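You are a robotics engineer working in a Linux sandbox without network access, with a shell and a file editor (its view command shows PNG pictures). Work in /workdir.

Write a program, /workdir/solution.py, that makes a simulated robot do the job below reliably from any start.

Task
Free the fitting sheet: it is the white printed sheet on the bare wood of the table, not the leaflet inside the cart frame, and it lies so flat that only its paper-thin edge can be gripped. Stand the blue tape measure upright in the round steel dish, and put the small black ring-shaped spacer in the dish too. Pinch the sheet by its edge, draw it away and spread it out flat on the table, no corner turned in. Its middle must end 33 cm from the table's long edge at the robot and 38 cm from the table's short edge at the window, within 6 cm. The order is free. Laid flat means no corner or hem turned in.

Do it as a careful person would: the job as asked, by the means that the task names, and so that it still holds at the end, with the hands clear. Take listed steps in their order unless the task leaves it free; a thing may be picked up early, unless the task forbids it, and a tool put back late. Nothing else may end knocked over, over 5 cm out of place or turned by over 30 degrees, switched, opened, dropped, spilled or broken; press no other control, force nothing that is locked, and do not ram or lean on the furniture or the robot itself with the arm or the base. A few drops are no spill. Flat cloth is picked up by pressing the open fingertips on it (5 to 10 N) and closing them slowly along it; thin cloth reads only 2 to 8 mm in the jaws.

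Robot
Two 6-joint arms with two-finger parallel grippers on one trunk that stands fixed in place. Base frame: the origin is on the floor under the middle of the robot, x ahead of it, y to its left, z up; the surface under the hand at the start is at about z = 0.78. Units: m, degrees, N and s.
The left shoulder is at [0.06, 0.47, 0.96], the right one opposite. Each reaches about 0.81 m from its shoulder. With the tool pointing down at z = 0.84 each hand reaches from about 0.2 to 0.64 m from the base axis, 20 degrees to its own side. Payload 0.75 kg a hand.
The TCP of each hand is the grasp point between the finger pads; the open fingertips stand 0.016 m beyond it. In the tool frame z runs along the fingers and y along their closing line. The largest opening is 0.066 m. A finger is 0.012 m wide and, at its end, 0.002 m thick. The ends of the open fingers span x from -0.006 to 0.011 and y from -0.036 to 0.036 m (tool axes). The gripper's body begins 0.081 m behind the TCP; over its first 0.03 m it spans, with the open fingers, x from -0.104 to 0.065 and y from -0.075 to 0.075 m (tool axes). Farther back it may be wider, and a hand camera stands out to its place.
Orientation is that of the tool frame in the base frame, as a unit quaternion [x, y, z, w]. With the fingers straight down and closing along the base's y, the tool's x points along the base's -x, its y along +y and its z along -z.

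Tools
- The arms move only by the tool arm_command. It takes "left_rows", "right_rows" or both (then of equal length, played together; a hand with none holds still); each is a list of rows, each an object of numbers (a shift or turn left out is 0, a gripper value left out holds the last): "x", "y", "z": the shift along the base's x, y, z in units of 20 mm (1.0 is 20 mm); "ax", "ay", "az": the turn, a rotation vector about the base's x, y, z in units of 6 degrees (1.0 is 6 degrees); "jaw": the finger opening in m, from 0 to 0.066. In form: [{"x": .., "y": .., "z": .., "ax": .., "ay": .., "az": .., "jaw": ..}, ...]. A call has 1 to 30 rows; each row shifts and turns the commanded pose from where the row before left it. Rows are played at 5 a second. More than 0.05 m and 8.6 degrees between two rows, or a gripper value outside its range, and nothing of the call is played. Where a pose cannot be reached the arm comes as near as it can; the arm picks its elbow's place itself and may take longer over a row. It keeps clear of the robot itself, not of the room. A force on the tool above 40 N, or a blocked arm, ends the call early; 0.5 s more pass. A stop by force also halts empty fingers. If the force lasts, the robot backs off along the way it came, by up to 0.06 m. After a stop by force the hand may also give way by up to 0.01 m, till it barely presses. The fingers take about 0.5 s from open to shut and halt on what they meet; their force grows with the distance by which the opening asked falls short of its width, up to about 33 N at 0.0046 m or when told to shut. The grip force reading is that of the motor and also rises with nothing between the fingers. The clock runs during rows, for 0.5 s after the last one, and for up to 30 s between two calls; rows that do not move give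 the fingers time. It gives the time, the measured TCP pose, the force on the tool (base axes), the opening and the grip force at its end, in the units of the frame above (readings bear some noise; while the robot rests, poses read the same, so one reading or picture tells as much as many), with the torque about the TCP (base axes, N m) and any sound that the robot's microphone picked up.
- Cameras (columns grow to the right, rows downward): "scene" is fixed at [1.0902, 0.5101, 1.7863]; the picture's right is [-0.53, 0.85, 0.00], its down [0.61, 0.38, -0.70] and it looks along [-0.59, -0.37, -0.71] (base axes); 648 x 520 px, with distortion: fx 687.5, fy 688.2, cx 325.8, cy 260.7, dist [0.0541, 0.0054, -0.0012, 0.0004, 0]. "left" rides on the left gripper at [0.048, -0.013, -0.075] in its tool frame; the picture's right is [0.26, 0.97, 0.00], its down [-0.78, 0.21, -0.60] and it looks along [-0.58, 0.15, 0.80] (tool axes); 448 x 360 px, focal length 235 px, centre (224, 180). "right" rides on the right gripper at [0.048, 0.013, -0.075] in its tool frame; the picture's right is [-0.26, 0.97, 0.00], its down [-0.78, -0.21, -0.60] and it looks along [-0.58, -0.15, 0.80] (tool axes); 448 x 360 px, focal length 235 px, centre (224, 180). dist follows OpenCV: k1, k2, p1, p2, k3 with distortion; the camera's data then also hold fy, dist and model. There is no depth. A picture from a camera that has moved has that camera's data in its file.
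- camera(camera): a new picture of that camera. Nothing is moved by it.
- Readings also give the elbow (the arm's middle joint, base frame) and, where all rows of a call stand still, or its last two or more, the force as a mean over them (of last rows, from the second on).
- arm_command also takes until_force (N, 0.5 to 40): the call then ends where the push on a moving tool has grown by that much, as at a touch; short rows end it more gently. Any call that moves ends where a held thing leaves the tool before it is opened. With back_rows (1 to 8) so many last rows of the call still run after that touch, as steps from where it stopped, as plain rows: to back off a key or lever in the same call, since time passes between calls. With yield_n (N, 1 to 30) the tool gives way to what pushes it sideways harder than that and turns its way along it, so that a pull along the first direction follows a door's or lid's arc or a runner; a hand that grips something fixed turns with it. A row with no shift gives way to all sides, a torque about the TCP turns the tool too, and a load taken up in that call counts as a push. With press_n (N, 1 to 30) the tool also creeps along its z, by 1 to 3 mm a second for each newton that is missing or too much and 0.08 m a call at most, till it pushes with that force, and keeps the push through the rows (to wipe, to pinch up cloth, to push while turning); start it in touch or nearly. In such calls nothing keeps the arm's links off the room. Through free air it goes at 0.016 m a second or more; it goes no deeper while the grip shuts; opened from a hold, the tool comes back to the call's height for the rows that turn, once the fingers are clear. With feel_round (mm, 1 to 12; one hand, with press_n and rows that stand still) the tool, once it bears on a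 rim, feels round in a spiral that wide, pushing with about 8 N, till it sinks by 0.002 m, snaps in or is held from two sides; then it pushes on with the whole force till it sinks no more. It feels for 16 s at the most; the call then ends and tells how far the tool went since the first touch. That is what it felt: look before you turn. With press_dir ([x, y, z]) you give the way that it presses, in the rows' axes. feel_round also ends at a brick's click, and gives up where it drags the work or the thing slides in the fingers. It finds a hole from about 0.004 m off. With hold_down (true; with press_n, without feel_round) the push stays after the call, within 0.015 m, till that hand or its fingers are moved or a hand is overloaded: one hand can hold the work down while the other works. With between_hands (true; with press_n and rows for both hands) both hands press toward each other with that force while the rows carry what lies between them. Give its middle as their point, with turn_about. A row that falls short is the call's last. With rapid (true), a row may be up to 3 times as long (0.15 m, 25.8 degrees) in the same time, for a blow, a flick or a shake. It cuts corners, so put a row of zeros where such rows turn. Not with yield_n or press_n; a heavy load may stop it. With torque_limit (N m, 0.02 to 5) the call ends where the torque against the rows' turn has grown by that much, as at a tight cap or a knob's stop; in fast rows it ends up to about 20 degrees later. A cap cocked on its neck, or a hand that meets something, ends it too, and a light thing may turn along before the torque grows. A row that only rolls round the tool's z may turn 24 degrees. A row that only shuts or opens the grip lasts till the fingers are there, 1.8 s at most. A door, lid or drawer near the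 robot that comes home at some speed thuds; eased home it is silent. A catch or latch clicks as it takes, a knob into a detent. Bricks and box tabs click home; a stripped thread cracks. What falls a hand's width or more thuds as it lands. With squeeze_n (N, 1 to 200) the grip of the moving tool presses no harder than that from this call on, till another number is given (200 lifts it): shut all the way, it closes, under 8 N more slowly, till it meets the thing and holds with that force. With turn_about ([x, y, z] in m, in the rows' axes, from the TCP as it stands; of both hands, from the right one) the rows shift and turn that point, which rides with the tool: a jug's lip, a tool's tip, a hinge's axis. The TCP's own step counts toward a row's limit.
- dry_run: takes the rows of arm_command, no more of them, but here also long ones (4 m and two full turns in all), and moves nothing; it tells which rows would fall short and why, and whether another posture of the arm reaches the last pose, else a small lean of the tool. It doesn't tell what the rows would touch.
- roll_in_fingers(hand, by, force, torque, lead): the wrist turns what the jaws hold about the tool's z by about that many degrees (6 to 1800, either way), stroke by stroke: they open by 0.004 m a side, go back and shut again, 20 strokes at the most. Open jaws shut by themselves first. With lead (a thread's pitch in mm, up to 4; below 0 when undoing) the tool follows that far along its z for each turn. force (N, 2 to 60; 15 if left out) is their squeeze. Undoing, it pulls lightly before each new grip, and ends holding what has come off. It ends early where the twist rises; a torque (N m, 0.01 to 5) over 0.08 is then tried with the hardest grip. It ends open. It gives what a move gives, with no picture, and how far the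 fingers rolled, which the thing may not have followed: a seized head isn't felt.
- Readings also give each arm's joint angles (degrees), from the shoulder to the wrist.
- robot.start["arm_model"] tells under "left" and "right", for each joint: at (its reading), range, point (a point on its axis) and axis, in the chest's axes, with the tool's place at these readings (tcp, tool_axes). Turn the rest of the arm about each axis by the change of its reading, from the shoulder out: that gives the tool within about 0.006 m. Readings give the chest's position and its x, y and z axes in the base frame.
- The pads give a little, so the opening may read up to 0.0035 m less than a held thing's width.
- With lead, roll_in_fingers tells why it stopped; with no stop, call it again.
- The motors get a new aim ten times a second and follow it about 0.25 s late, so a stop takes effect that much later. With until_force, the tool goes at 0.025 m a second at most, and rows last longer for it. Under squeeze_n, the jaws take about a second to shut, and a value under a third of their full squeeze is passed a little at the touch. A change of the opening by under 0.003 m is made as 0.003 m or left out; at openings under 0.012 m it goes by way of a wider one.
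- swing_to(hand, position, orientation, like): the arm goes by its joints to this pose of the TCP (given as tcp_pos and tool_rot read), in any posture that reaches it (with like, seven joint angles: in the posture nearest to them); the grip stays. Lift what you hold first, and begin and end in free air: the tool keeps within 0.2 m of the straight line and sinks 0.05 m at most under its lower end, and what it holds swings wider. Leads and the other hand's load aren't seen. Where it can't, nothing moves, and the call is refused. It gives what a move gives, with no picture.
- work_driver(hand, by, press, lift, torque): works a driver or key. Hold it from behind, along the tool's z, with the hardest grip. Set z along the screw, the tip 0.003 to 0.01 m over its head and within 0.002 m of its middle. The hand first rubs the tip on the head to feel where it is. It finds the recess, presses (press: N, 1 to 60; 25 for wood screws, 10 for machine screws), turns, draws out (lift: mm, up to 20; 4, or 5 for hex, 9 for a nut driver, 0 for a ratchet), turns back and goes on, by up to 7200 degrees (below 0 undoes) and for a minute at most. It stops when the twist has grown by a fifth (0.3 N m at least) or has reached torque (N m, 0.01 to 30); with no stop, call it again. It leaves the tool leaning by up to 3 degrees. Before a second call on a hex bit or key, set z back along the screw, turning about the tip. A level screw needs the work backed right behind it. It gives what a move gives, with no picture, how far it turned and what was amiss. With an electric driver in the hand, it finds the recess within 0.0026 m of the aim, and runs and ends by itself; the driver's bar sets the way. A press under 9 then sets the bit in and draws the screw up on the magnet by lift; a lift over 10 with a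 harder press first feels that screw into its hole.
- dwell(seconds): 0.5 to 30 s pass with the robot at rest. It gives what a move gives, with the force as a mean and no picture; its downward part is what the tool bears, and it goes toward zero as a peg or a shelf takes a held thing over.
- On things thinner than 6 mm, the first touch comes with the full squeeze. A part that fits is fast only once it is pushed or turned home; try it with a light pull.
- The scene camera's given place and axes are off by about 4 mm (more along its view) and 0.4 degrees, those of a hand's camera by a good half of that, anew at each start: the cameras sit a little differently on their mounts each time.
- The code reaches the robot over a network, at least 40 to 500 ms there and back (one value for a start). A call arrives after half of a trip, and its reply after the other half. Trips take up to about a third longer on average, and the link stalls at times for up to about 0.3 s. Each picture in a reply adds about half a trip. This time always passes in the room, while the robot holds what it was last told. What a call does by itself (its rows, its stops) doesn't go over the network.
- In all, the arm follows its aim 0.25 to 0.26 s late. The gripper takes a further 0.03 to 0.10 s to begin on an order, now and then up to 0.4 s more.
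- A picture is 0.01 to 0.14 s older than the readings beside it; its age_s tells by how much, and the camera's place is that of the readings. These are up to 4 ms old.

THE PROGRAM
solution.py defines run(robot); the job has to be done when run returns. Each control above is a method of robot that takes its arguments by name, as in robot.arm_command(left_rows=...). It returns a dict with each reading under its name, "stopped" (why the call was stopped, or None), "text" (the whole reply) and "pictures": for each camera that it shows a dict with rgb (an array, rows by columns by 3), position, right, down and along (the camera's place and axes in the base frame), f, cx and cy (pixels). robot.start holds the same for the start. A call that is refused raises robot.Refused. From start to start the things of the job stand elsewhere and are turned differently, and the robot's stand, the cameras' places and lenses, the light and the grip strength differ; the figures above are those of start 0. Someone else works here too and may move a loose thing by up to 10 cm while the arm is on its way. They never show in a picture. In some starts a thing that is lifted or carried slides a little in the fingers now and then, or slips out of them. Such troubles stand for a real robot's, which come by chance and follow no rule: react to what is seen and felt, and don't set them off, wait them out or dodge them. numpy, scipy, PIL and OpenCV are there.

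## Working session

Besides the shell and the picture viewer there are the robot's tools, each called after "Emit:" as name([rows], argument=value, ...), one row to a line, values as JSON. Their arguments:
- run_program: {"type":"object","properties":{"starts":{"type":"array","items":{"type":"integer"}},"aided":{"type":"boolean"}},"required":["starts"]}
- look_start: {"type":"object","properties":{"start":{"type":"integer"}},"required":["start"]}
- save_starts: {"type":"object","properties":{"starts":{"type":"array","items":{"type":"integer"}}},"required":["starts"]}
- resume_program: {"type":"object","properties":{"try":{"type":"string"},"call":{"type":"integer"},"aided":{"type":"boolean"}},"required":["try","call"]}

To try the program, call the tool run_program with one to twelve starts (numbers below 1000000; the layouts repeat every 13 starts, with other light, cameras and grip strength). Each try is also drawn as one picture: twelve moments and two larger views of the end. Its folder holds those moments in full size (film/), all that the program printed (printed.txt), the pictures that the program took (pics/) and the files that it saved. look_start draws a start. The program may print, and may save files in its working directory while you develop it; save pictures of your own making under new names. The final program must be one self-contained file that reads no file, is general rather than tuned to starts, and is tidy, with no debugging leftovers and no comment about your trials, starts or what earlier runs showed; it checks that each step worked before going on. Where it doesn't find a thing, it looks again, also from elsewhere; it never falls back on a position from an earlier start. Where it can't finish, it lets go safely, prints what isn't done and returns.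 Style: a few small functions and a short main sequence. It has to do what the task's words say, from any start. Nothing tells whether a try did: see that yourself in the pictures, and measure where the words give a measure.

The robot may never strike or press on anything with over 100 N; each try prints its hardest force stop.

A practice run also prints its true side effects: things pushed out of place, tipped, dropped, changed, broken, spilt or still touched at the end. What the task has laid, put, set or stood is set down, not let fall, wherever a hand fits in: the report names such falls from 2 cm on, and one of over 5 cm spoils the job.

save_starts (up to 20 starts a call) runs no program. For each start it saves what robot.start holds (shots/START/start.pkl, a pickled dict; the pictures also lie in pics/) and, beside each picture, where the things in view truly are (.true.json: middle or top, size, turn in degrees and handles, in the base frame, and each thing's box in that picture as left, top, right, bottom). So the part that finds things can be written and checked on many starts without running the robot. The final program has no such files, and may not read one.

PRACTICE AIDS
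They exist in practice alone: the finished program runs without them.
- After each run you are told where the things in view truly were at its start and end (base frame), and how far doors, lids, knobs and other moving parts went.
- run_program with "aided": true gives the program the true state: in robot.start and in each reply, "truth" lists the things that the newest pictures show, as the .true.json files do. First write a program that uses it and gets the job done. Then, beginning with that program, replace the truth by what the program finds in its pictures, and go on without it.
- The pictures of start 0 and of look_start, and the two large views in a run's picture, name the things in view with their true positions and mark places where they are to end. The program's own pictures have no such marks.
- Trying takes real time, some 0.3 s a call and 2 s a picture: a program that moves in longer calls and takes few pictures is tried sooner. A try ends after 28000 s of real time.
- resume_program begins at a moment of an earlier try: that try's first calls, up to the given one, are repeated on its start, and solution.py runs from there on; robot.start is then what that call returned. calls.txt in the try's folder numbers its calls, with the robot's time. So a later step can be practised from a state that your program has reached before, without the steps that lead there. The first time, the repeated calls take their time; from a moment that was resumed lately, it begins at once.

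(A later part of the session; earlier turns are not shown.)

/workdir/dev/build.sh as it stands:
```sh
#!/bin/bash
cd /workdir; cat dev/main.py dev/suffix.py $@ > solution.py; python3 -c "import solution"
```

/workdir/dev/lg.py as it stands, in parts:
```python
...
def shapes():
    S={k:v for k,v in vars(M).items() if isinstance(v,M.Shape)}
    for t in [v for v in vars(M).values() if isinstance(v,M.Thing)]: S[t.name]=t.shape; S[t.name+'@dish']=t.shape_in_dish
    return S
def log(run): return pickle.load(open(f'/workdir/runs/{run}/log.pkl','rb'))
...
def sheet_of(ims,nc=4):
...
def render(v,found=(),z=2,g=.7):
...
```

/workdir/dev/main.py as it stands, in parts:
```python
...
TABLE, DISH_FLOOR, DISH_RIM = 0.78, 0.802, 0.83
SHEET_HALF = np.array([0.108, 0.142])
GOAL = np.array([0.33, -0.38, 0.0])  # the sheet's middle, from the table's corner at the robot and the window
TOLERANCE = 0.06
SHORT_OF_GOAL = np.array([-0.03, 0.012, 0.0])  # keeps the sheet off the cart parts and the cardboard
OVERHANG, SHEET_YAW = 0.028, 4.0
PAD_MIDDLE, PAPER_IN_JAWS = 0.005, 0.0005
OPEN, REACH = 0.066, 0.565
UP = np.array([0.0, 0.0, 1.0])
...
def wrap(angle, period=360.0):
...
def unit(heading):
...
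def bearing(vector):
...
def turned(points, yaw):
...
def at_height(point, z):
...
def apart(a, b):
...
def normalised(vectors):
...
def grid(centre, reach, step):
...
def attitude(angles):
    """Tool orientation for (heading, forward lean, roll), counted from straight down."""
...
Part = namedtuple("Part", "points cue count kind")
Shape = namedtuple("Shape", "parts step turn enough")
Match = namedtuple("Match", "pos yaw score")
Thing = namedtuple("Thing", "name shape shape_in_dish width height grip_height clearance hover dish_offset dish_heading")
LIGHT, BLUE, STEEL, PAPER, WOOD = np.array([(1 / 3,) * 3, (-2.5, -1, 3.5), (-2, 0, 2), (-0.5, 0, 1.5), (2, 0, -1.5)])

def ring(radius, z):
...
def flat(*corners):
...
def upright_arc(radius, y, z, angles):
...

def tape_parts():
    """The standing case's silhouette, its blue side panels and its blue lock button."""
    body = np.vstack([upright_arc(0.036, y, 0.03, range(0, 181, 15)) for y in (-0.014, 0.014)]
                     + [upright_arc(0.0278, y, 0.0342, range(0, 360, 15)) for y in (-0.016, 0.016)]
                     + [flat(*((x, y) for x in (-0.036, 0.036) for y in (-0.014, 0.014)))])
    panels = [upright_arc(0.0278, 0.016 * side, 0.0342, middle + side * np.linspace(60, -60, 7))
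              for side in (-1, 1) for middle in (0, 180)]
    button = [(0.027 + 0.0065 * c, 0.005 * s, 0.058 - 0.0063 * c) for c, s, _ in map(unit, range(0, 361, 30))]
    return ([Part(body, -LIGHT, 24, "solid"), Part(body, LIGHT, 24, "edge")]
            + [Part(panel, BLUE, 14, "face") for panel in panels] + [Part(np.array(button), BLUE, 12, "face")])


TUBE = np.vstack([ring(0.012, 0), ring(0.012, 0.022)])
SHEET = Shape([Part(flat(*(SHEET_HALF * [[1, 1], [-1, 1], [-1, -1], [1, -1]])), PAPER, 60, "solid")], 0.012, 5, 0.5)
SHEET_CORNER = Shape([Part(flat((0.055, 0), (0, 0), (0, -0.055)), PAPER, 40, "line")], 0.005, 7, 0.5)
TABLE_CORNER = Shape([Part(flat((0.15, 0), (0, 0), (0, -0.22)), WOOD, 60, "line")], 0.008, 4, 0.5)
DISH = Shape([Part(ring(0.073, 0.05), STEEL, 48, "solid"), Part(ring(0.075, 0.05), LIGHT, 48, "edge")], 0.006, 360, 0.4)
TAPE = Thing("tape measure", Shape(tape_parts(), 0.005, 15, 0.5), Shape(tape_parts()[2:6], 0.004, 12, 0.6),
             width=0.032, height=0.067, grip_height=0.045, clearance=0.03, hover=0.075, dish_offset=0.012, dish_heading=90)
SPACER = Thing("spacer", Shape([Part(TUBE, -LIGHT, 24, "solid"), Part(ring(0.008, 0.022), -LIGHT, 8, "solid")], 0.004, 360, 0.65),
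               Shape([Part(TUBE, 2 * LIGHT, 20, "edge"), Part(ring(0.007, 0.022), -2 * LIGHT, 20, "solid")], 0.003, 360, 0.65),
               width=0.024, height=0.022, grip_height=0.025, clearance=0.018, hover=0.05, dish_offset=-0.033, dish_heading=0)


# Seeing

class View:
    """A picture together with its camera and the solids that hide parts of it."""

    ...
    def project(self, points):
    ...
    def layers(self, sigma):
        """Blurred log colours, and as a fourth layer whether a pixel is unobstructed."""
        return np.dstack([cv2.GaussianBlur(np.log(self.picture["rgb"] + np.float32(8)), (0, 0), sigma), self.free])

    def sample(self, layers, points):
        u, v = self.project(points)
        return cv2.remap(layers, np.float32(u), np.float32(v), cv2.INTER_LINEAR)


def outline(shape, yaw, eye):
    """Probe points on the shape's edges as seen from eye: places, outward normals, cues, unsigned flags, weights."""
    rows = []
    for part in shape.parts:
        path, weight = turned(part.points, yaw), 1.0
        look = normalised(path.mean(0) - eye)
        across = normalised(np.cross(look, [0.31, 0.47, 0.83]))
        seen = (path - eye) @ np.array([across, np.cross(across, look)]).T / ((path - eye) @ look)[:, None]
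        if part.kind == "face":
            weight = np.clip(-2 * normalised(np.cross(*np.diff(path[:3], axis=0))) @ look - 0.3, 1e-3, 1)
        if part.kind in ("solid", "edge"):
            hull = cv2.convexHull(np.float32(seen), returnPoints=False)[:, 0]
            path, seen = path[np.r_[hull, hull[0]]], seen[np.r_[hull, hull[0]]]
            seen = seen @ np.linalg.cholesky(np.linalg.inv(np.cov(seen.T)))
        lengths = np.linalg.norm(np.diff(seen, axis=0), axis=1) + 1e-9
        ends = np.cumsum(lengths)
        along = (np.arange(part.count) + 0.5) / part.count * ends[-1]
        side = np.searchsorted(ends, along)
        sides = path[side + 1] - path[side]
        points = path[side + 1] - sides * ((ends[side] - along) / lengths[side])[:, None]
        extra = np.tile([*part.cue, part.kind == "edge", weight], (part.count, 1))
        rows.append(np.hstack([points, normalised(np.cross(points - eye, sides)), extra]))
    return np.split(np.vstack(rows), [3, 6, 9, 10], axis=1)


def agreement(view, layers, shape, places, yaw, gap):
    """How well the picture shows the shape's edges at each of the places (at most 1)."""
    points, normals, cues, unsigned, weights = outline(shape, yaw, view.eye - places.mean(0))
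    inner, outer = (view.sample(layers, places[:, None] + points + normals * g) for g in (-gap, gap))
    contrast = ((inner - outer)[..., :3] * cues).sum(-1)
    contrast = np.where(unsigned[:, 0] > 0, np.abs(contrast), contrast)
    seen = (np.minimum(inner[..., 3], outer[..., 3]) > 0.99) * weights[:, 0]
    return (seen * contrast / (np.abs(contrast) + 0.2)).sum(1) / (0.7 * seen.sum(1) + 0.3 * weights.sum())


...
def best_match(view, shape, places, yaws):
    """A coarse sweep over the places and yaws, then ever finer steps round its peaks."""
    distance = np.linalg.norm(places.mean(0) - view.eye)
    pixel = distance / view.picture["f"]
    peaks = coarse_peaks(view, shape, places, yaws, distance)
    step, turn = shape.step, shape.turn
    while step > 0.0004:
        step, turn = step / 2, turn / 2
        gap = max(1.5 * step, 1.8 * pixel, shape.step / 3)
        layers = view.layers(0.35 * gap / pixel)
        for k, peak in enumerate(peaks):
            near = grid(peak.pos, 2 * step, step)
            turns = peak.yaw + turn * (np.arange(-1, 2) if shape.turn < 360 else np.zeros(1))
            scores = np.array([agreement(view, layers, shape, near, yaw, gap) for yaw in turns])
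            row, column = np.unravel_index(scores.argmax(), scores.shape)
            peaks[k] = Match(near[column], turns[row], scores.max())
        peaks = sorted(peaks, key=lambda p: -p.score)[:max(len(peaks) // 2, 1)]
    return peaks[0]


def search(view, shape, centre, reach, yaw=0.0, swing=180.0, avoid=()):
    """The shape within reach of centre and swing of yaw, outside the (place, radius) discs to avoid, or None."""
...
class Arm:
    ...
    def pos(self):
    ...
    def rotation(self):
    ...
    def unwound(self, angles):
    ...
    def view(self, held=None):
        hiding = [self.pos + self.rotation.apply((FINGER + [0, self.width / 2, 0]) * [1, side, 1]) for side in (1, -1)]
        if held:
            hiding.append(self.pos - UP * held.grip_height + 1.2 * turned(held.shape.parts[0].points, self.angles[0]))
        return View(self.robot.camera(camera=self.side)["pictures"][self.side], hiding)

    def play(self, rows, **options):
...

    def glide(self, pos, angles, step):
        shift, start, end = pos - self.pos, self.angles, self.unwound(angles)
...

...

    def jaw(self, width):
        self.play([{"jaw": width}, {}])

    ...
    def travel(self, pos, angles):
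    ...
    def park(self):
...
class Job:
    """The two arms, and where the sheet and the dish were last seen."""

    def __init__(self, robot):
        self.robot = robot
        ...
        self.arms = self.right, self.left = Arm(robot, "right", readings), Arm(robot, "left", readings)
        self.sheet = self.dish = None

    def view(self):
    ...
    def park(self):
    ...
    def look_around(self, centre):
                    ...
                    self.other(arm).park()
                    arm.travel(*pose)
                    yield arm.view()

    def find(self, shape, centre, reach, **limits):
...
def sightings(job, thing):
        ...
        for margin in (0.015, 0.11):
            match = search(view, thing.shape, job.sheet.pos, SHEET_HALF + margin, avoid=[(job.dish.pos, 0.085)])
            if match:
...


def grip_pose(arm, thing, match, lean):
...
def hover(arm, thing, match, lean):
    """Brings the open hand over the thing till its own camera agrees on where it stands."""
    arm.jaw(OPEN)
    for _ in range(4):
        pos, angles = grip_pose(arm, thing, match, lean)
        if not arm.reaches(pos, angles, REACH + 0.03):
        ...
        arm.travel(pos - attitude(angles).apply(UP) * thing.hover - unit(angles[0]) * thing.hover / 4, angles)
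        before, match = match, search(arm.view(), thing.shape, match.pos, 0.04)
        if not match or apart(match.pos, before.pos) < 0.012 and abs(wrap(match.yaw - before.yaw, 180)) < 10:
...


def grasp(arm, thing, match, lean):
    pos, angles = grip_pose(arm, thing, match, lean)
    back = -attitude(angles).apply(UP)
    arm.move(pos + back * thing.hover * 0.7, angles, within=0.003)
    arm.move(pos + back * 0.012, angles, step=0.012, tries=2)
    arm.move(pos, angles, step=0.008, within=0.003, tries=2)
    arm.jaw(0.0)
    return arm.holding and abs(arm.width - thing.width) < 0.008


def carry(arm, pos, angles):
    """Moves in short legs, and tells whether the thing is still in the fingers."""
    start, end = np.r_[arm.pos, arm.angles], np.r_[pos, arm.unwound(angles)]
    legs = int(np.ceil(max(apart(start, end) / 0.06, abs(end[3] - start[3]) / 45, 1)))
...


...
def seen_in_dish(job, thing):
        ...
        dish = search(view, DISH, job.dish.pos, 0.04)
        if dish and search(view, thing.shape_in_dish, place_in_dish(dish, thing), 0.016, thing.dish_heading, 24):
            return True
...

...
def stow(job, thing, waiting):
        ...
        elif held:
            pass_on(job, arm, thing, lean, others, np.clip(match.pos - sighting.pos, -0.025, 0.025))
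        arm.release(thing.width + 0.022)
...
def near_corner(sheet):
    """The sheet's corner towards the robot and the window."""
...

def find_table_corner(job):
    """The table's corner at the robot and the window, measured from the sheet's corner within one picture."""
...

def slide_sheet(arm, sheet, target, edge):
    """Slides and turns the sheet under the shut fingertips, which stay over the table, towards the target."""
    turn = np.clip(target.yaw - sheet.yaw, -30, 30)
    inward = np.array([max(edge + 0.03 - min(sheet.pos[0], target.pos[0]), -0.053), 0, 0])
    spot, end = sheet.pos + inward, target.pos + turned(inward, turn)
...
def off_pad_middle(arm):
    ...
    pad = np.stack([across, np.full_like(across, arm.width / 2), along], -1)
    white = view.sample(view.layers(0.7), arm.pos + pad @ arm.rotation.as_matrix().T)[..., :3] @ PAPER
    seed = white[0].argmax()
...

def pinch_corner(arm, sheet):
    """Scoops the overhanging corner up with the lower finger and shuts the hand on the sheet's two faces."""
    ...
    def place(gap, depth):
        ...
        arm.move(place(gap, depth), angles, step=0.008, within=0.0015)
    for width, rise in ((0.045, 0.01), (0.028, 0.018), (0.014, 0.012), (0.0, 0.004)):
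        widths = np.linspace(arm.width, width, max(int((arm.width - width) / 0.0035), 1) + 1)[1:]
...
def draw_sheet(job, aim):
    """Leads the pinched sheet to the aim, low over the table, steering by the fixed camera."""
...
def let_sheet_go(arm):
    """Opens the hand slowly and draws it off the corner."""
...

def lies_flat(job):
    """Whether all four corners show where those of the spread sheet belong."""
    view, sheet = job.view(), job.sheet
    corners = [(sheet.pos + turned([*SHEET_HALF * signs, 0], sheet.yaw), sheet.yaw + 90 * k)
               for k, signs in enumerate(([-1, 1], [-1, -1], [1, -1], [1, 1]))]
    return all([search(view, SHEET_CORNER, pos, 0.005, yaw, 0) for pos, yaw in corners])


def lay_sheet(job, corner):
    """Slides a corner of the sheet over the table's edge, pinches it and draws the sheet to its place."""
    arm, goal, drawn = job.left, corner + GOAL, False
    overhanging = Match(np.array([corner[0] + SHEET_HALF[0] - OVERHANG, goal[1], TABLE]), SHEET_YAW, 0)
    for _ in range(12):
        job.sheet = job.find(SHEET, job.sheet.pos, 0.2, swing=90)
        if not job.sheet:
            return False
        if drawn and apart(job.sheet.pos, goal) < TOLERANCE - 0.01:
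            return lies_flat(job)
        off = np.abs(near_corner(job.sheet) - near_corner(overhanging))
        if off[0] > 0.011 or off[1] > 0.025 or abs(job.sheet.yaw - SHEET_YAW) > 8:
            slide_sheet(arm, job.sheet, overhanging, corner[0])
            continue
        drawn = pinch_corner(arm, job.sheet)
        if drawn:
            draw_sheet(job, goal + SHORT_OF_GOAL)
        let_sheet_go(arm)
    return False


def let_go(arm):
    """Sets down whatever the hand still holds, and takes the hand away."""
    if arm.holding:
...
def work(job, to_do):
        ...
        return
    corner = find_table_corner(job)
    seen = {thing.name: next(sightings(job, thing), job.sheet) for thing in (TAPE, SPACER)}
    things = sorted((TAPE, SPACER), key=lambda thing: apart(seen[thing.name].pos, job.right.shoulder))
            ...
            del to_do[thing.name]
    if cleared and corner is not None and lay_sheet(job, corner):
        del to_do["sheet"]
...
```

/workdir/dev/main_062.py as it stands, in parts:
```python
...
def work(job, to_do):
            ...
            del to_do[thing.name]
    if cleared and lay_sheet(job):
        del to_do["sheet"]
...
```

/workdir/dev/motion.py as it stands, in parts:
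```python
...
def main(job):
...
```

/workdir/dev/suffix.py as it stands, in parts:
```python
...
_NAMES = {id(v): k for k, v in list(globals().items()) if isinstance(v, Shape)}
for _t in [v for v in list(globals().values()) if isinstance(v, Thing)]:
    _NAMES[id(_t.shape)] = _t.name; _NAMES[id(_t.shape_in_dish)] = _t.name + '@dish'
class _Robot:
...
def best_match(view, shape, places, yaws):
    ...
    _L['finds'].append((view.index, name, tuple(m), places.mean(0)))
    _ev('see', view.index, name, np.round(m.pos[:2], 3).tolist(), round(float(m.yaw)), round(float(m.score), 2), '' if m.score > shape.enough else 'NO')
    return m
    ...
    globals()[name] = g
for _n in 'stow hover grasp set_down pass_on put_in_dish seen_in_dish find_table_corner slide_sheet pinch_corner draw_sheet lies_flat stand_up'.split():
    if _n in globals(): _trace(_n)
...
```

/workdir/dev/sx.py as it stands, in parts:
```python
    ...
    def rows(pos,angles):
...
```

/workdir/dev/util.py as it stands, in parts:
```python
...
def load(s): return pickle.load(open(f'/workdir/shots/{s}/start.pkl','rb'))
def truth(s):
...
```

```bash
cd /workdir && cat dev/data.py | head -20; python3 - <<'E'
s=open('/workdir/dev/main.py').read()
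def rep(a,b):
    global s
    assert s.count(a)==1,(s.count(a),a); s=s.replace(a,b)
rep('Shape = namedtuple("Shape", "parts step turn enough")','Shape = namedtuple("Shape", "parts step turn enough slack", defaults=[0.0])')
rep("LIGHT, BLUE, STEEL, PAPER, WOOD = np.array([(1 / 3,) * 3, (-2.5, -1, 3.5), (-2, 0, 2), (-0.5, 0, 1.5), (2, 0, -1.5)])",
"""LIGHT, BLUE, STEEL, PAPER, WOOD = np.array([(1 / 3, 1 / 3, 1 / 3, 0), (-2.5, -1, 3.5, 0), (-2, 0, 2, 0),
                                            (-0.5, 0, 1.5, 1), (2, 0, -1.5, 0)])""")
rep('''        """Blurred log colours, and as a fourth layer whether a pixel is unobstructed."""
        return np.dstack([cv2.GaussianBlur(np.log(self.picture["rgb"] + np.float32(8)), (0, 0), sigma), self.free])
''','''        """Blurred log colours and a fourth layer that spreads the highlights; NaN where something is in the way."""
        rgb = np.float32(self.picture["rgb"])
        layers = np.dstack([np.log(rgb + 8), -np.log(np.minimum(262 - rgb[..., 2], 50))])
        return np.where(self.free[..., None], cv2.GaussianBlur(layers, (0, 0), sigma), np.float32("nan"))
''')
rep("np.float32(v), cv2.INTER_LINEAR)","np.float32(v), cv2.INTER_LINEAR, borderValue=[np.nan] * 4)")
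rep("[3, 6, 9, 10], axis=1)","[3, 6, 10, 11], axis=1)")
rep('''    contrast = ((inner - outer)[..., :3] * cues).sum(-1)
    contrast = np.where(unsigned[:, 0] > 0, np.abs(contrast), contrast)
    seen = (np.minimum(inner[..., 3], outer[..., 3]) > 0.99) * weights[:, 0]
''','''    contrast = ((inner - outer) * cues).sum(-1)
    seen = np.isfinite(contrast) * weights[:, 0]
    contrast = np.nan_to_num(np.where(unsigned[:, 0] > 0, np.abs(contrast), contrast))
''')
rep('''            near = grid(peak.pos, 2 * step, step)
''','''            near = grid(peak.pos, 2 * step, step)
            if shape.slack and distance < 0.3:
                near = np.vstack([near + normalised(peak.pos - view.eye) * n * 4 * step for n in (0, -1, 1)])
                near = near[abs(near[:, 2] - places[0, 2]) < shape.slack]
''')
rep("Shape(tape_parts(), 0.005, 15, 0.5)","Shape(tape_parts(), 0.005, 15, 0.5, 0.016)")
rep("8, \"solid\")], 0.004, 360, 0.65),","8, \"solid\")], 0.004, 360, 0.65, 0.016),")
rep("pad @ arm.rotation.as_matrix().T)[..., :3] @ PAPER","pad @ arm.rotation.as_matrix().T)[..., :3] @ PAPER[:3]")
open('/workdir/dev/main.py','w').write(s)
E
cat > dev/t14.py <<'E'
import sys,glob; sys.path.insert(0,'/workdir/dev')
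from lg import *
# hand views while hovering: old match against new
S=shapes()
for name in ('tape measure','spacer'):
  print(name)
  for r in sorted(glob.glob('/workdir/runs/06[129]*')):
    L=log(r.split('/')[-1]); out=[]
    for k,n,m,c in L['finds']:
        e=L['views'][k]
        if n!=name or e['by']!='hover': continue
        t=e['truth']['tape measure' if name[0]=='t' else 'wheel spacer']
        if M.apart(np.array(t['centre']),m[0])>.05 or t['tilt']>30 or len(out)>=4: continue
        b=M.best_match(view(e),S[n],M.grid(c,.04,S[n].step),S[n].turn*np.arange(-(180//S[n].turn),180//S[n].turn+1))
        out.append('%d:%.2f>%.2f z%.0f'%(k,m[2],b.score,(b.pos[2]-.78)*1000)+(' y%.0f'%M.wrap(b.yaw-t['yaw'],180) if name[0]=='t' else ''))
    print(r.split('start')[-1],' '.join(out),end=' | ')
  print()
E
python3 dev/t14.py
```

```text
import sys, glob; sys.path.insert(0,'/workdir/dev')
from util import load, truth, pickle, np, cv2, Image
import sight; from sight import *
def mkview(cam,pic,rd):
    hid=[]
    if cam!='scene':
        R=Rotation.from_quat(rd[cam+'_tool_rot']); w=rd[cam+'_grip_width']
        hid=[R.apply((FINGER+[0,w/2,0])*[1,s,1])+rd[cam+'_tcp_pos'] for s in (1,-1)]
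    return View(pic,hid)
def entries(pat='0[23][01]_*',shots=True):
    if shots:
        for s in range(80):
            d=load(s); yield f's{s}','scene',d['pictures']['scene'],truth(s),d,'start',None
    for f in sorted(glob.glob(f'/workdir/runs/{pat}/log.pkl')):
        for i,e in enumerate(pickle.load(open(f,'rb'))):
            if len(e)>4: yield f.split('/')[-2].replace('_start','/')+f':{i}',e[0],e[1],{t['name']:t for t in e[2]},e[3],e[4],e[5]
def draw(v,shape,m,col=(0,255,0),im=None,z=2):
    if im is None:
        im=(255*(v.picture['rgb']/255.)**.7).astype(np.uint8); im[(v.free==0)&(np.indices(v.free.shape).sum(0)%4==0)]=(255,0,0); im=cv2.resize(im,None,fx=z,fy=z)
    P=outline(shape,m.yaw,v.eye-m.pos)[0]+m.pos
tape measure
1 7:0.74>0.76 z-7 y-3 | 11 13:0.68>0.74 z-3 y14 14:0.65>0.74 z-5 y15 17:0.67>0.81 z9 y-2 20:0.70>0.79 z7 y-2 | 2 7:0.77>0.81 z-4 y9 8:0.77>0.82 z-4 y9 12:0.76>0.78 z5 y-8 | 3 13:0.67>0.77 z7 y1 16:0.78>0.84 z3 y1 | 4 18:0.67>0.83 z10 y-10 19:0.59>0.79 z11 y-5 22:0.83>0.84 z-2 y0 | 8 7:0.81>0.82 z2 y2 | 11 13:0.69>0.74 z-4 y14 14:0.67>0.74 z-6 y13 17:0.69>0.75 z7 y-1 18:0.69>0.73 z10 y-7 | 4 18:0.67>0.83 z10 y-9 19:0.59>0.79 z11 y-5 22:0.78>0.78 z0 y-3 | 104 16:0.67>0.72 z6 y0 20:0.78>0.80 z2 y1 21:0.71>0.79 z3 y-0 | 109 16:0.70>0.70 z1 y-2 17:0.60>0.59 z1 y2 21:0.75>0.79 z2 y4 | 110 47:0.66>0.79 z11 y-0 51:0.76>0.76 z-1 y-1 52:0.77>0.77 z-1 y-3 | 111 56:0.63>0.77 z8 y-4 57:0.62>0.77 z8 y-6 61:0.61>0.74 z8 y-6 62:0.58>0.74 z9 y-7 | 113 21:0.68>0.72 z5 y-5 25:0.81>0.82 z1 y5 | 114 23:0.51>0.65 z13 y1 24:0.52>0.58 z11 y13 28:0.53>0.57 z9 y27 29:0.56>0.57 z6 y9 | 116 9:0.79>0.79 z0 y1 10:0.78>0.78 z-1 y2 15:0.73>0.79 z8 y-6 16:0.69>0.81 z8 y-6 | 
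spacer
1 13:0.86>0.87 z-2 16:0.74>0.78 z-7 | 11 7:0.85>0.86 z-5 | 2 18:0.71>0.78 z-11 21:0.76>0.81 z-8 | 3 7:0.88>0.89 z-4 | 4 7:0.77>0.78 z1 8:0.81>0.81 z1 12:0.81>0.86 z-10 | 8 13:0.86>0.86 z-3 16:0.86>0.87 z-4 | 11 7:0.84>0.86 z-5 | 4 7:0.78>0.77 z-1 8:0.80>0.80 z1 12:0.80>0.86 z-11 | 104 9:0.85>0.87 z-9 | 109 9:0.85>0.86 z-7 | 110 9:0.66>0.79 z-11 10:0.60>0.74 z-10 11:0.66>0.78 z-11 12:0.60>0.74 z-10 | 111 9:0.86>0.86 z-0 14:0.79>0.88 z-10 15:0.71>0.87 z-12 20:0.78>0.87 z-11 | 113 9:0.87>0.87 z-2 14:0.82>0.86 z-11 | 114 10:0.80>0.80 z2 11:0.80>0.80 z1 16:0.81>0.82 z-7 | 116 23:0.85>0.85 z-4 27:0.86>0.86 z1 28:0.86>0.86 z5 | 
```

```bash
cd /workdir && sed -i 's/TUBE = np.vstack(\[ring(0.012, 0), ring(0.012, 0.022)\])/TUBE = np.vstack([ring(0.0116, 0), ring(0.0116, 0.022)])/' dev/main.py && cat > dev/t15.py <<'E'
import sys,glob; sys.path.insert(0,'/workdir/dev')
from lg import *
from util import load, truth
from multiprocessing import Pool
cv2.setNumThreads(1)
def f(s):
    if s<80: pic,T=load(s)['pictures']['scene'],truth(s)
    else: e=log(glob.glob(f'/workdir/runs/*_start{s}/log.pkl')[0].split('/')[-2])['views'][0]; pic,T=e['picture'],e['truth']
    v=M.View(pic); m=M.best_match(v,M.SHEET,M.grid(np.array([.47,.15,.78]),np.array([.17,.25]),.012),np.arange(-30,31,5.))
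    c=np.array(T['wheel fitting sheet']['centre']); return s,round(float(m.score),2),round(M.apart(m.pos,c)*1000),round(m.yaw)
R=Pool(2).map(f,list(range(80))+[104,109,110,111,113,114,116])
print(sorted(R,key=lambda r:r[1])[:8],sorted(R,key=lambda r:-r[2])[:5],np.median([r[1] for r in R]))
L=log('069_start109'); v=view(L['views'][41]); sh=M.best_match(v,M.SHEET,M.grid(np.array([.585,.14,.78]),.03,.012),[0,5,10]); print(sh)
for k,sg in enumerate(([-1,1],[-1,-1],[1,-1],[1,1])): print(M.best_match(v,M.SHEET_CORNER,M.grid(sh.pos+M.turned([*M.SHEET_HALF*sg,0],sh.yaw),.005,.005),[sh.yaw+90*k]).score.round(2),end=' ')
ims=[render(v,[(M.SHEET,sh)],z=1)[160:,200:]]
L=log('069_start114'); S=M.TAPE.shape
for k,n,m,c in L['finds']:
    if n=='tape measure' and k in(23,24,28):
        v=view(L['views'][k]); b=M.best_match(v,S,M.grid(c,.04,.005),15*np.arange(-12,13)); ims.append(render(v,[(S,b)])[:360,100:548])
sheet_of(ims,4)
E
python3 dev/t15.py
```

```text
multiprocessing.pool.RemoteTraceback: 
"""
Traceback (most recent call last):
  File "/workdir/dev/t15.py", line 8, in f
    else: e=log(glob.glob(f'/workdir/runs/*_start{s}/log.pkl')[0].split('/')[-2])['views'][0]; pic,T=e['picture'],e['truth']
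            ~~~~~~~~~~~~~~~~~~~~~~~~~~~~~~~~~~~~~~~~~~~~~~~~~~~~~~~~~~~~~~~~~~~~~~~~~~~~~~^^^
IndexError: list index out of range
"""

The above exception was the direct cause of the following exception:

Traceback (most recent call last):
  File "/workdir/dev/t15.py", line 11, in <module>
    R=Pool(2).map(f,list(range(80))+[104,109,110,111,113,114,116])
IndexError: list index out of range
```

View /workdir/view/a.png

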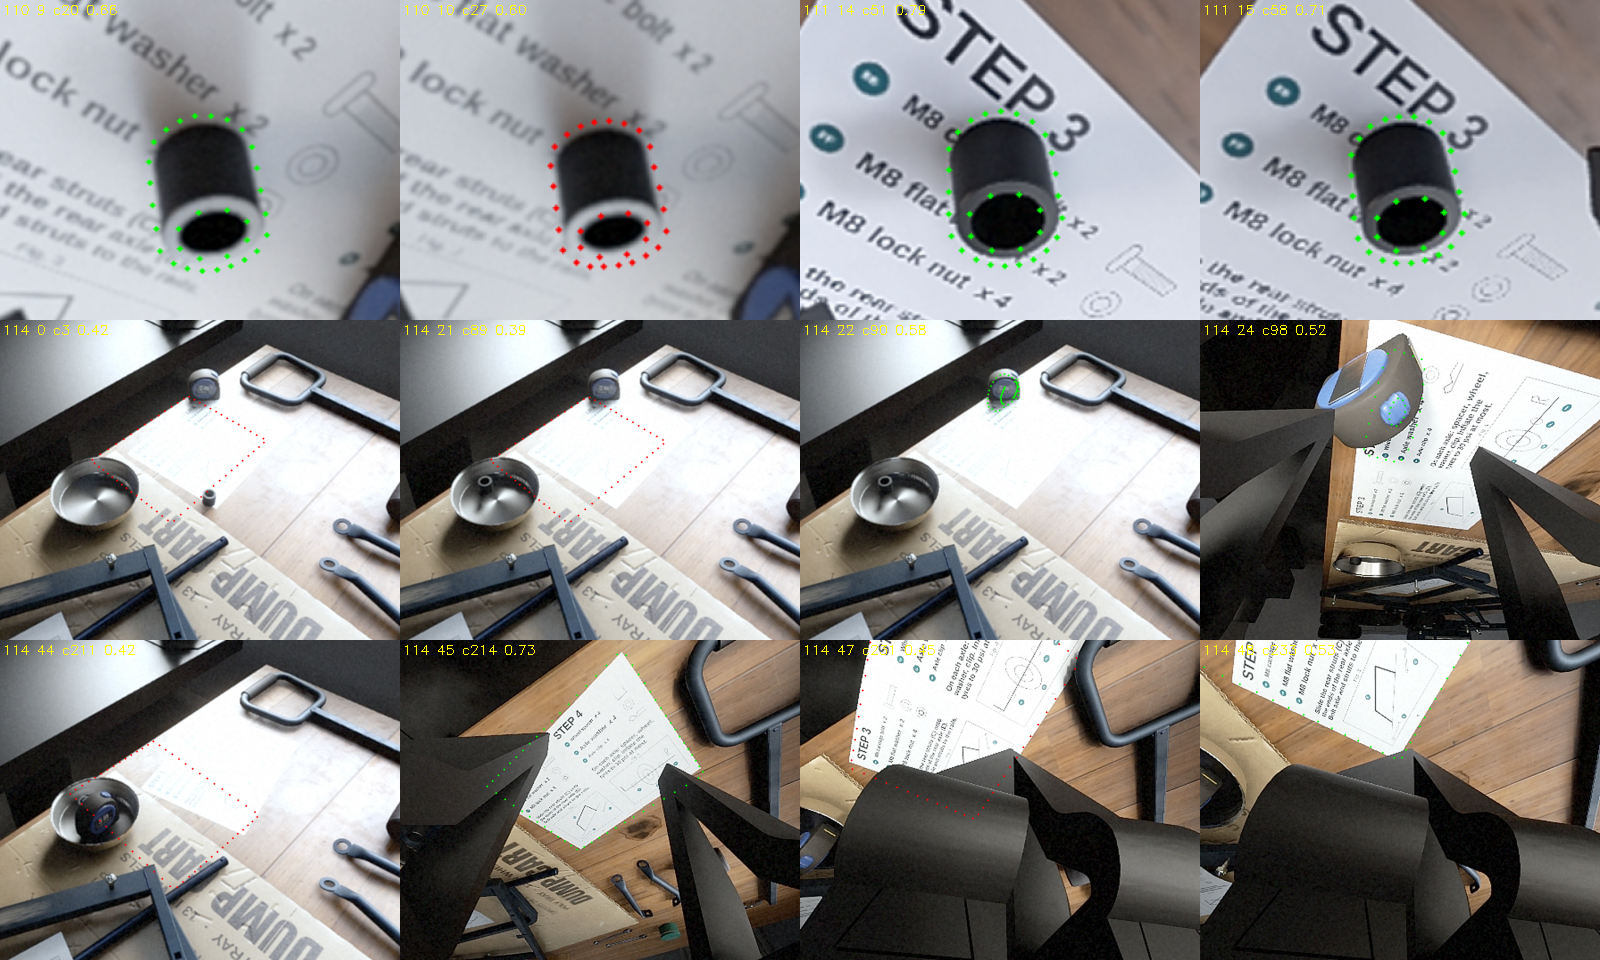

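```bash
cd /workdir && sed -i "s#runs/\*_start{s}#runs/069_start{s}#" dev/t15.py && python3 dev/t15.py
```

```text
[(114, 0.48, 219, -6), (25, 0.64, 12, 5), (24, 0.69, 5, 4), (9, 0.71, 11, 4), (37, 0.73, 4, 3), (109, 0.74, 7, 5), (4, 0.75, 3, 4), (50, 0.75, 2, 4)] [(114, 0.48, 219, -6), (23, 0.84, 17, 5), (54, 0.87, 16, 4), (66, 0.89, 14, 4), (60, 0.88, 13, 4)] 0.87
Match(pos=array([0.584625, 0.14225 , 0.78    ]), yaw=np.float64(5.3125), score=np.float64(0.890084986037179))
0.78 0.91 0.92 0.86 
```

View /workdir/view/a.png

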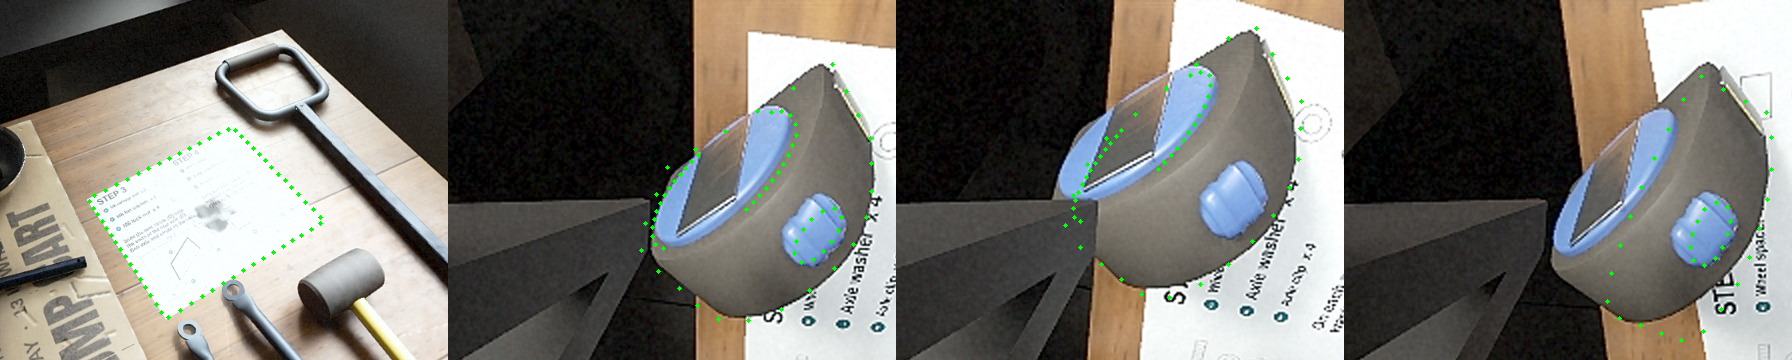

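```bash
cd /workdir && python3 - <<'E'
import sys; sys.path.insert(0,'dev')
from lg import *
e=log('069_start114')['views'][0]; v=view(e); c=np.array([.415,.185,.78])
print(M.best_match(v,M.SHEET,M.grid(c,.012,.012),[0,5]))
for p in ([.5,.2],[.55,.2],[.45,.31],[.45,.35],[.31,.18],[.29,.18],[.42,.07],[.42,.035]):
    u,w=v.project(np.array([*p,.78])); print(p,e['picture']['rgb'][int(w)-1:int(w)+2,int(u)-1:int(u)+2].mean((0,1)).round(),end=' ')
E
```

```text
Match(pos=array([0.415  , 0.18425, 0.78   ]), yaw=np.float64(5.15625), score=np.float64(0.5002462621073545))
[0.5, 0.2] [255. 254. 255.] [0.55, 0.2] [242. 245. 253.] [0.45, 0.31] [254. 255. 255.] [0.45, 0.35] [127. 126. 127.] [0.31, 0.18] [255. 254. 254.] [0.29, 0.18] [249. 254. 253.] [0.42, 0.07] [247. 254. 255.] [0.42, 0.035] [212. 209. 204.] 
```

```bash
cd /workdir && cat > dev/t16.py <<'E'
import sys,glob; sys.path.insert(0,'/workdir/dev')
from lg import *
from multiprocessing import Pool
cv2.setNumThreads(1)
P=M.tape_parts()
def var(so,ed,pa,bu,big=1):
    b=P[6].points; b=b.mean(0)+(b-b.mean(0))*big
    return M.Shape(([P[0]._replace(count=so)] if so else [])+[P[1]._replace(count=ed)]+[p._replace(count=pa) for p in P[2:6]]+[P[6]._replace(count=bu,points=b)],.005,15,.5,.016)
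V=[var(24,24,14,12),var(10,38,14,12),var(0,48,14,12),var(10,38,14,12,1.25),var(8,32,20,20,1.25)]
J=[]
for r in sorted(glob.glob('/workdir/runs/06[129]*')):
    L=log(r.split('/')[-1]); n0=0
    for k,n,m,c in L['finds']:
        e=L['views'][k]; t=e['truth']['tape measure']
        if e['by']!='hover' or t['tilt']>30: continue
        d=M.apart(np.array(t['centre']),c)
        if n=='tape measure' and d<.045: J.append((r.split('start')[-1],k,e,c,t['yaw']))
        elif n=='spacer' and d>.12 and n0<3: J.append((r.split('start')[-1],k,e,c,None)); n0+=1
def f(j):
    return [M.best_match(view(j[2]),S,M.grid(j[3],.04,.005),15*np.arange(-12,13)) for S in V]
R=Pool(2).map(f,J)
for i in range(len(V)):
    T=[(r[i].score,M.wrap(r[i].yaw-j[4],180),j[0]) for j,r in zip(J,R) if j[4] is not None]; F=[r[i].score for j,r in zip(J,R) if j[4] is None]
    print(i,len(T),'low',np.sort([t[0] for t in T])[:5].round(2),'med %.2f'%np.median([t[0] for t in T]),'false',np.sort(F)[-3:].round(2),'114:',' '.join('%.2f/%.0f'%t[:2] for t in T if t[2]=='114'),'other>13:',[(t[2],round(t[1])) for t in T if t[2]!='114' and abs(t[1])>13])
E
python3 dev/t16.py
```

```text
0 53 low [0.54 0.55 0.57 0.57 0.58] med 0.77 false [0.51 0.52 0.52] 114: 0.65/1 0.58/13 0.57/27 0.57/9 0.54/7 0.60/-1 0.55/8 0.66/11 0.65/-0 0.76/-1 other>13: [('11', 14), ('11', 15), ('11', 14), ('11', 13)]
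1 53 low [0.64 0.64 0.65 0.67 0.68] med 0.78 false [0.54 0.56 0.57] 114: 0.68/-1 0.70/4 0.69/-2 0.65/7 0.64/1 0.70/-1 0.64/6 0.68/29 0.67/4 0.76/-2 other>13: [('11', 14), ('11', 14), ('11', 15), ('11', 13)]
2 53 low [0.67 0.69 0.73 0.73 0.73] med 0.78 false [0.57 0.57 0.58] 114: 0.76/2 0.74/2 0.77/2 0.78/-1 0.76/-5 0.78/2 0.77/-2 0.67/37 0.69/3 0.75/-3 other>13: [('11', 16), ('11', 14), ('11', 15), ('11', 13)]
3 53 low [0.64 0.64 0.66 0.67 0.68] med 0.77 false [0.54 0.56 0.57] 114: 0.71/1 0.70/4 0.71/-2 0.66/7 0.64/-3 0.71/-1 0.64/-3 0.68/29 0.67/4 0.76/-2 other>13: [('11', 14), ('11', 14), ('11', 15), ('11', 13)]
4 53 low [0.67 0.67 0.68 0.69 0.69] med 0.77 false [0.56 0.58 0.58] 114: 0.73/2 0.73/4 0.75/-2 0.73/-2 0.67/-5 0.75/-2 0.72/6 0.67/34 0.68/3 0.74/-1 other>13: [('11', 16), ('11', 14), ('11', 14)]
```

```bash
cd /workdir && python3 - <<'E'
s=open('/workdir/dev/main.py').read()
def rep(a,b):
    global s
    assert s.count(a)==1,(s.count(a),a); s=s.replace(a,b)
def between(a,b,new):
    global s
    i=s.index(a); j=s.index(b,i); s=s[:i]+new+s[j:]
rep('"name shape shape_in_dish width','"name far close in_dish width')
between("def tape_parts","SHEET_CORNER =",'''CASE = np.vstack([upright_arc(0.036, y, 0.03, range(0, 181, 15)) for y in (-0.014, 0.014)]
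                 + [upright_arc(0.0278, y, 0.0342, range(0, 360, 15)) for y in (-0.016, 0.016)]
                 + [flat(*((x, y) for x in (-0.036, 0.036) for y in (-0.014, 0.014)))])
PANELS = [Part(upright_arc(0.0278, 0.016 * side, 0.0342, middle + side * np.linspace(60, -60, 7)), BLUE, 14, "face")
          for side in (-1, 1) for middle in (0, 180)]
BUTTON = Part(np.array([(0.027 + 0.0065 * c, 0.005 * s, 0.058 - 0.0063 * c) for c, s, _ in map(unit, range(0, 361, 30))]),
              BLUE, 12, "face")
TUBE = np.vstack([ring(0.0116, 0), ring(0.0116, 0.022)])
DARK_TUBE = [Part(TUBE, -LIGHT, 24, "solid"), Part(ring(0.008, 0.022), -LIGHT, 8, "solid")]
SHEET = Shape([Part(flat(*(SHEET_HALF * [[1, 1], [-1, 1], [-1, -1], [1, -1]])), PAPER, 60, "solid")], 0.012, 5, 0.55)
''')
between("TAPE = Thing","\n\n# Seeing",'''TAPE = Thing("tape measure",
             far=Shape([Part(CASE, -LIGHT, 24, "solid"), Part(CASE, LIGHT, 24, "edge"), *PANELS, BUTTON], 0.005, 15, 0.5),
             close=Shape([Part(CASE, LIGHT, 48, "edge"), *PANELS, BUTTON], 0.005, 15, 0.61, slack=0.016),
             in_dish=Shape(PANELS, 0.004, 12, 0.6),
             width=0.032, height=0.067, grip_height=0.042, clearance=0.03, hover=0.075, dish_offset=0.012, dish_heading=90)
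SPACER = Thing("spacer",
               far=Shape(DARK_TUBE, 0.004, 360, 0.65),
               close=Shape(DARK_TUBE, 0.004, 360, 0.62, slack=0.016),
               in_dish=Shape([Part(TUBE, 2 * LIGHT, 20, "edge"), Part(ring(0.007, 0.022), -2 * LIGHT, 20, "solid")], 0.003, 360, 0.65),
               width=0.023, height=0.022, grip_height=0.025, clearance=0.02, hover=0.05, dish_offset=-0.033, dish_heading=0)
''')
rep("            if shape.slack and distance < 0.3:","            if shape.slack:")
rep("near = near[abs(near[:, 2] - places[0, 2]) < shape.slack]","near = near[abs(near[:, 2] - TABLE) < shape.slack]")
rep("held.shape.parts","held.far.parts")
between("    def glide(","    def jaw(",'''    def rows(self, poses):
        """The rows that lead through the poses, each given as x, y, z, heading, lean and roll."""
        path = np.vstack([np.r_[self.pos, self.angles], poses])
        turns = (attitude(path[1:, 3:]) * attitude(path[:-1, 3:]).inv()).as_rotvec(degrees=True)
        steps = np.hstack([np.diff(path[:, :3], axis=0) / 0.02, turns / 6])
        return [dict(zip(("x", "y", "z", "ax", "ay", "az"), map(float, step))) for step in steps]

    def can_pass(self, poses):
        return "fall short" not in self.robot.dry_run(**{self.side + "_rows": self.rows(poses)})["text"]

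    def glide(self, pos, angles, step):
        start, end = np.r_[self.pos, self.angles], np.r_[pos, self.unwound(angles)]
        count = max(np.linalg.norm(pos - self.pos) / step, np.linalg.norm(end[3:] - start[3:]) / 7)
        return self.play(self.rows(np.linspace(start, end, int(np.clip(np.ceil(count), 1, 30)) + 1)[1:]))

    def move(self, pos, angles=None, step=0.03, within=0.004, tries=4):
        """Goes to the pose, and again while the soft joints leave the hand off it; False if it was stopped."""
        angles = self.unwound(self.angles if angles is None else angles)
        for _ in range(tries):
            if np.linalg.norm(pos - self.pos) < within and np.abs(angles - self.angles).max() < 500 * within:
                break
            if self.glide(pos, angles, step):
                return False
        return True

''')
rep('''    """The two arms, and where the sheet and the dish were last seen."""''','''    """The two arms, and where the sheet, the dish and the table's corner at the robot and the window were last seen."""''')
rep("self.sheet = self.dish = None","self.sheet = self.dish = self.corner = None")
rep('''                    arm.travel(*pose)
''','''                    arm.jaw(OPEN)
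                    arm.travel(*pose)
''')
rep("match = search(view, thing.shape, job.sheet.pos","match = search(view, thing.far, job.sheet.pos")
rep("search(arm.view(), thing.shape, match.pos, 0.04)","search(arm.view(), thing.close, at_height(match.pos, TABLE), 0.05)")
rep("thing.shape_in_dish","thing.in_dish")
between("def grasp(","def carry(",'''def grasp(arm, thing, match, lean):
    """Closes in on the thing, looking again at each step, and shuts the fingers on it."""
    for gap in thing.hover * np.array([0.7, 0.3, 0]):
        pos, angles = grip_pose(arm, thing, match, lean)
        if not arm.move(pos - attitude(angles).apply(UP) * gap, angles, step=0.01, within=0.003, tries=2):
            return False
        if gap:
            match = search(arm.view(), thing.close, match.pos, 0.01, match.yaw, 0) or match
    arm.jaw(0.0)
    return arm.holding and abs(arm.width - thing.width) < 0.008


''')
rep("np.clip(match.pos - sighting.pos, -0.025, 0.025))","np.clip(match.pos - sighting.pos, -0.02, 0.02))")
between("def find_table_corner","def slide_sheet",'''def survey(job):
    """Finds the sheet, and measures from its corner to the table's within one picture of the left hand."""
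    job.park()
    seen = search(job.view(), SHEET, job.sheet.pos, 0.2, swing=90)
    guess = seen or job.sheet
    middle, heading = (near_corner(guess) + job.corner) / 2, bearing(job.corner - near_corner(guess)) - 90
    job.left.jaw(OPEN)
    for ahead, height in ((0.05, 0.23), (0.02, 0.28), (0.09, 0.28)):
        job.left.travel(middle + unit(heading) * ahead + UP * height, (heading, -20, 0))
        view = job.left.view()
        paper = search(view, SHEET_CORNER, near_corner(guess), 0.06, guess.yaw, 21)
        table = search(view, TABLE_CORNER, job.corner, np.array([0.1, 0.14]), 0, 16)
        if paper and table:
            yaw = paper.yaw - table.yaw
            job.sheet = seen or Match(paper.pos + turned([SHEET_HALF[0], -SHEET_HALF[1], 0], yaw), yaw, 0)
            job.corner = near_corner(job.sheet) + turned(table.pos - paper.pos, -table.yaw)
            return True
    return False


''')
rep("max(edge + 0.03 - min(","max(edge + 0.045 - min(")
between("def pinch_corner","    for width, rise in",'''def scoop_poses(corner, heading):
    """The open hand's way down beside the corner, and then under it with the lower finger."""
    angles = (heading, 0, -32)
    tool = attitude(angles)
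    tips = [corner + turned([PAD_MIDDLE, gap, 0], heading) + tool.apply(UP) * depth
            for gap, depth in ((0.004, -0.014), (0.012, 0.019), (0.0, 0.019))]
    return np.array([np.r_[tip - tool.apply([0, 0.03, 0.016]), angles] for tip in tips])


def scoop_corner(arm, sheet):
    """Brings the lower finger under the overhanging corner, as slantwise as the robot's own stand lets the hand."""
    corner = Match(near_corner(sheet) + UP * 0.001, sheet.yaw, 0)
    arm.jaw(0.06)
    pose = scoop_poses(corner.pos + [0.005, 0, 0.02], sheet.yaw + 24)[0]
    arm.travel(pose[:3], pose[3:])
    for stage in range(3):
        corner = search(arm.view(), SHEET_CORNER, corner.pos, 0.04, corner.yaw, 14)
        if not corner:
            return False
        if stage == 0:
            headings = sheet.yaw + np.arange(28, 10, -4)
            heading = next((h for h in headings if arm.can_pass(scoop_poses(corner.pos - [0.005, 0, 0], h))), headings[-1])
        pose = scoop_poses(corner.pos, heading)[stage]
        arm.move(pose[:3], pose[3:], step=0.008, within=0.0015)
    return np.linalg.norm(arm.pos - pose[:3]) < 0.006


def pinch_corner(arm):
    """Shuts the hand on the corner's two faces, rising so that the paper bends up along the lower finger."""
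''')
between("def lies_flat","def let_go(arm)",'''def lies_flat(job):
    """Whether all four corners show where those of the spread sheet belong."""
    sheet = job.sheet
    corners = [(sheet.pos + turned([*SHEET_HALF * signs, 0], sheet.yaw), sheet.yaw + 90 * k)
               for k, signs in enumerate(([-1, 1], [-1, -1], [1, -1], [1, 1]))]
    return all(job.find(SHEET_CORNER, pos, 0.005 if sheet.score else 0.04, yaw=yaw, swing=7) for pos, yaw in corners)


def lay_sheet(job):
    """Slides a corner of the sheet over the table's edge, pinches it and draws the sheet to its place."""
    arm, drawn = job.left, False
    for _ in range(14):
        if not survey(job):
            return False
        goal = job.corner + GOAL
        if drawn and apart(job.sheet.pos, goal) < TOLERANCE - 0.01:
            return lies_flat(job)
        overhanging = Match(np.array([job.corner[0] + SHEET_HALF[0] - OVERHANG, goal[1], TABLE]), SHEET_YAW, 0)
        off = np.abs(near_corner(job.sheet) - near_corner(overhanging))
        if off[0] > 0.008 or off[1] > 0.025 or abs(job.sheet.yaw - SHEET_YAW) > 8:
            slide_sheet(arm, job.sheet, overhanging, job.corner[0])
            job.sheet = overhanging
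            continue
        drawn = scoop_corner(arm, job.sheet) and pinch_corner(arm)
        if drawn:
            draw_sheet(job, goal + SHORT_OF_GOAL)
        let_sheet_go(arm)
    return False


''')
rep("OVERHANG, SHEET_YAW = 0.028","OVERHANG, SHEET_YAW = 0.023")
rep("    corner = find_table_corner(job)\n","    job.corner = near_corner(job.sheet) + [0, 0.24, 0]\n")
rep("    if cleared and corner is not None and lay_sheet(job, corner):","    if cleared and lay_sheet(job):")
open('/workdir/dev/main.py','w').write(s)
for f in ('suffix.py','lg.py'):
    s=open('/workdir/dev/'+f).read()
    s=s.replace("_NAMES[id(_t.shape)] = _t.name; _NAMES[id(_t.shape_in_dish)]","_NAMES[id(_t.far)] = _t.name; _NAMES[id(_t.close)] = _t.name + '@close'; _NAMES[id(_t.in_dish)]")
    s=s.replace("S[t.name]=t.shape; S[t.name+'@dish']=t.shape_in_dish","S[t.name]=t.far; S[t.name+'@close']=t.close; S[t.name+'@dish']=t.in_dish")
    s=s.replace("find_table_corner slide_sheet","survey scoop_corner slide_sheet")
    s=s.replace("np.round(m.pos[:2], 3).tolist()","np.round(m.pos[:3 if shape.slack else 2], 3).tolist()")
    open('/workdir/dev/'+f,'w').write(s)
E
dev/build.sh && python3 -c "
import pickle;print([o[4][:120] for o in pickle.load(open('/workdir/runs/070_start116/dry.pkl','rb'))][6])"
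```

```text
every row is in reach
```

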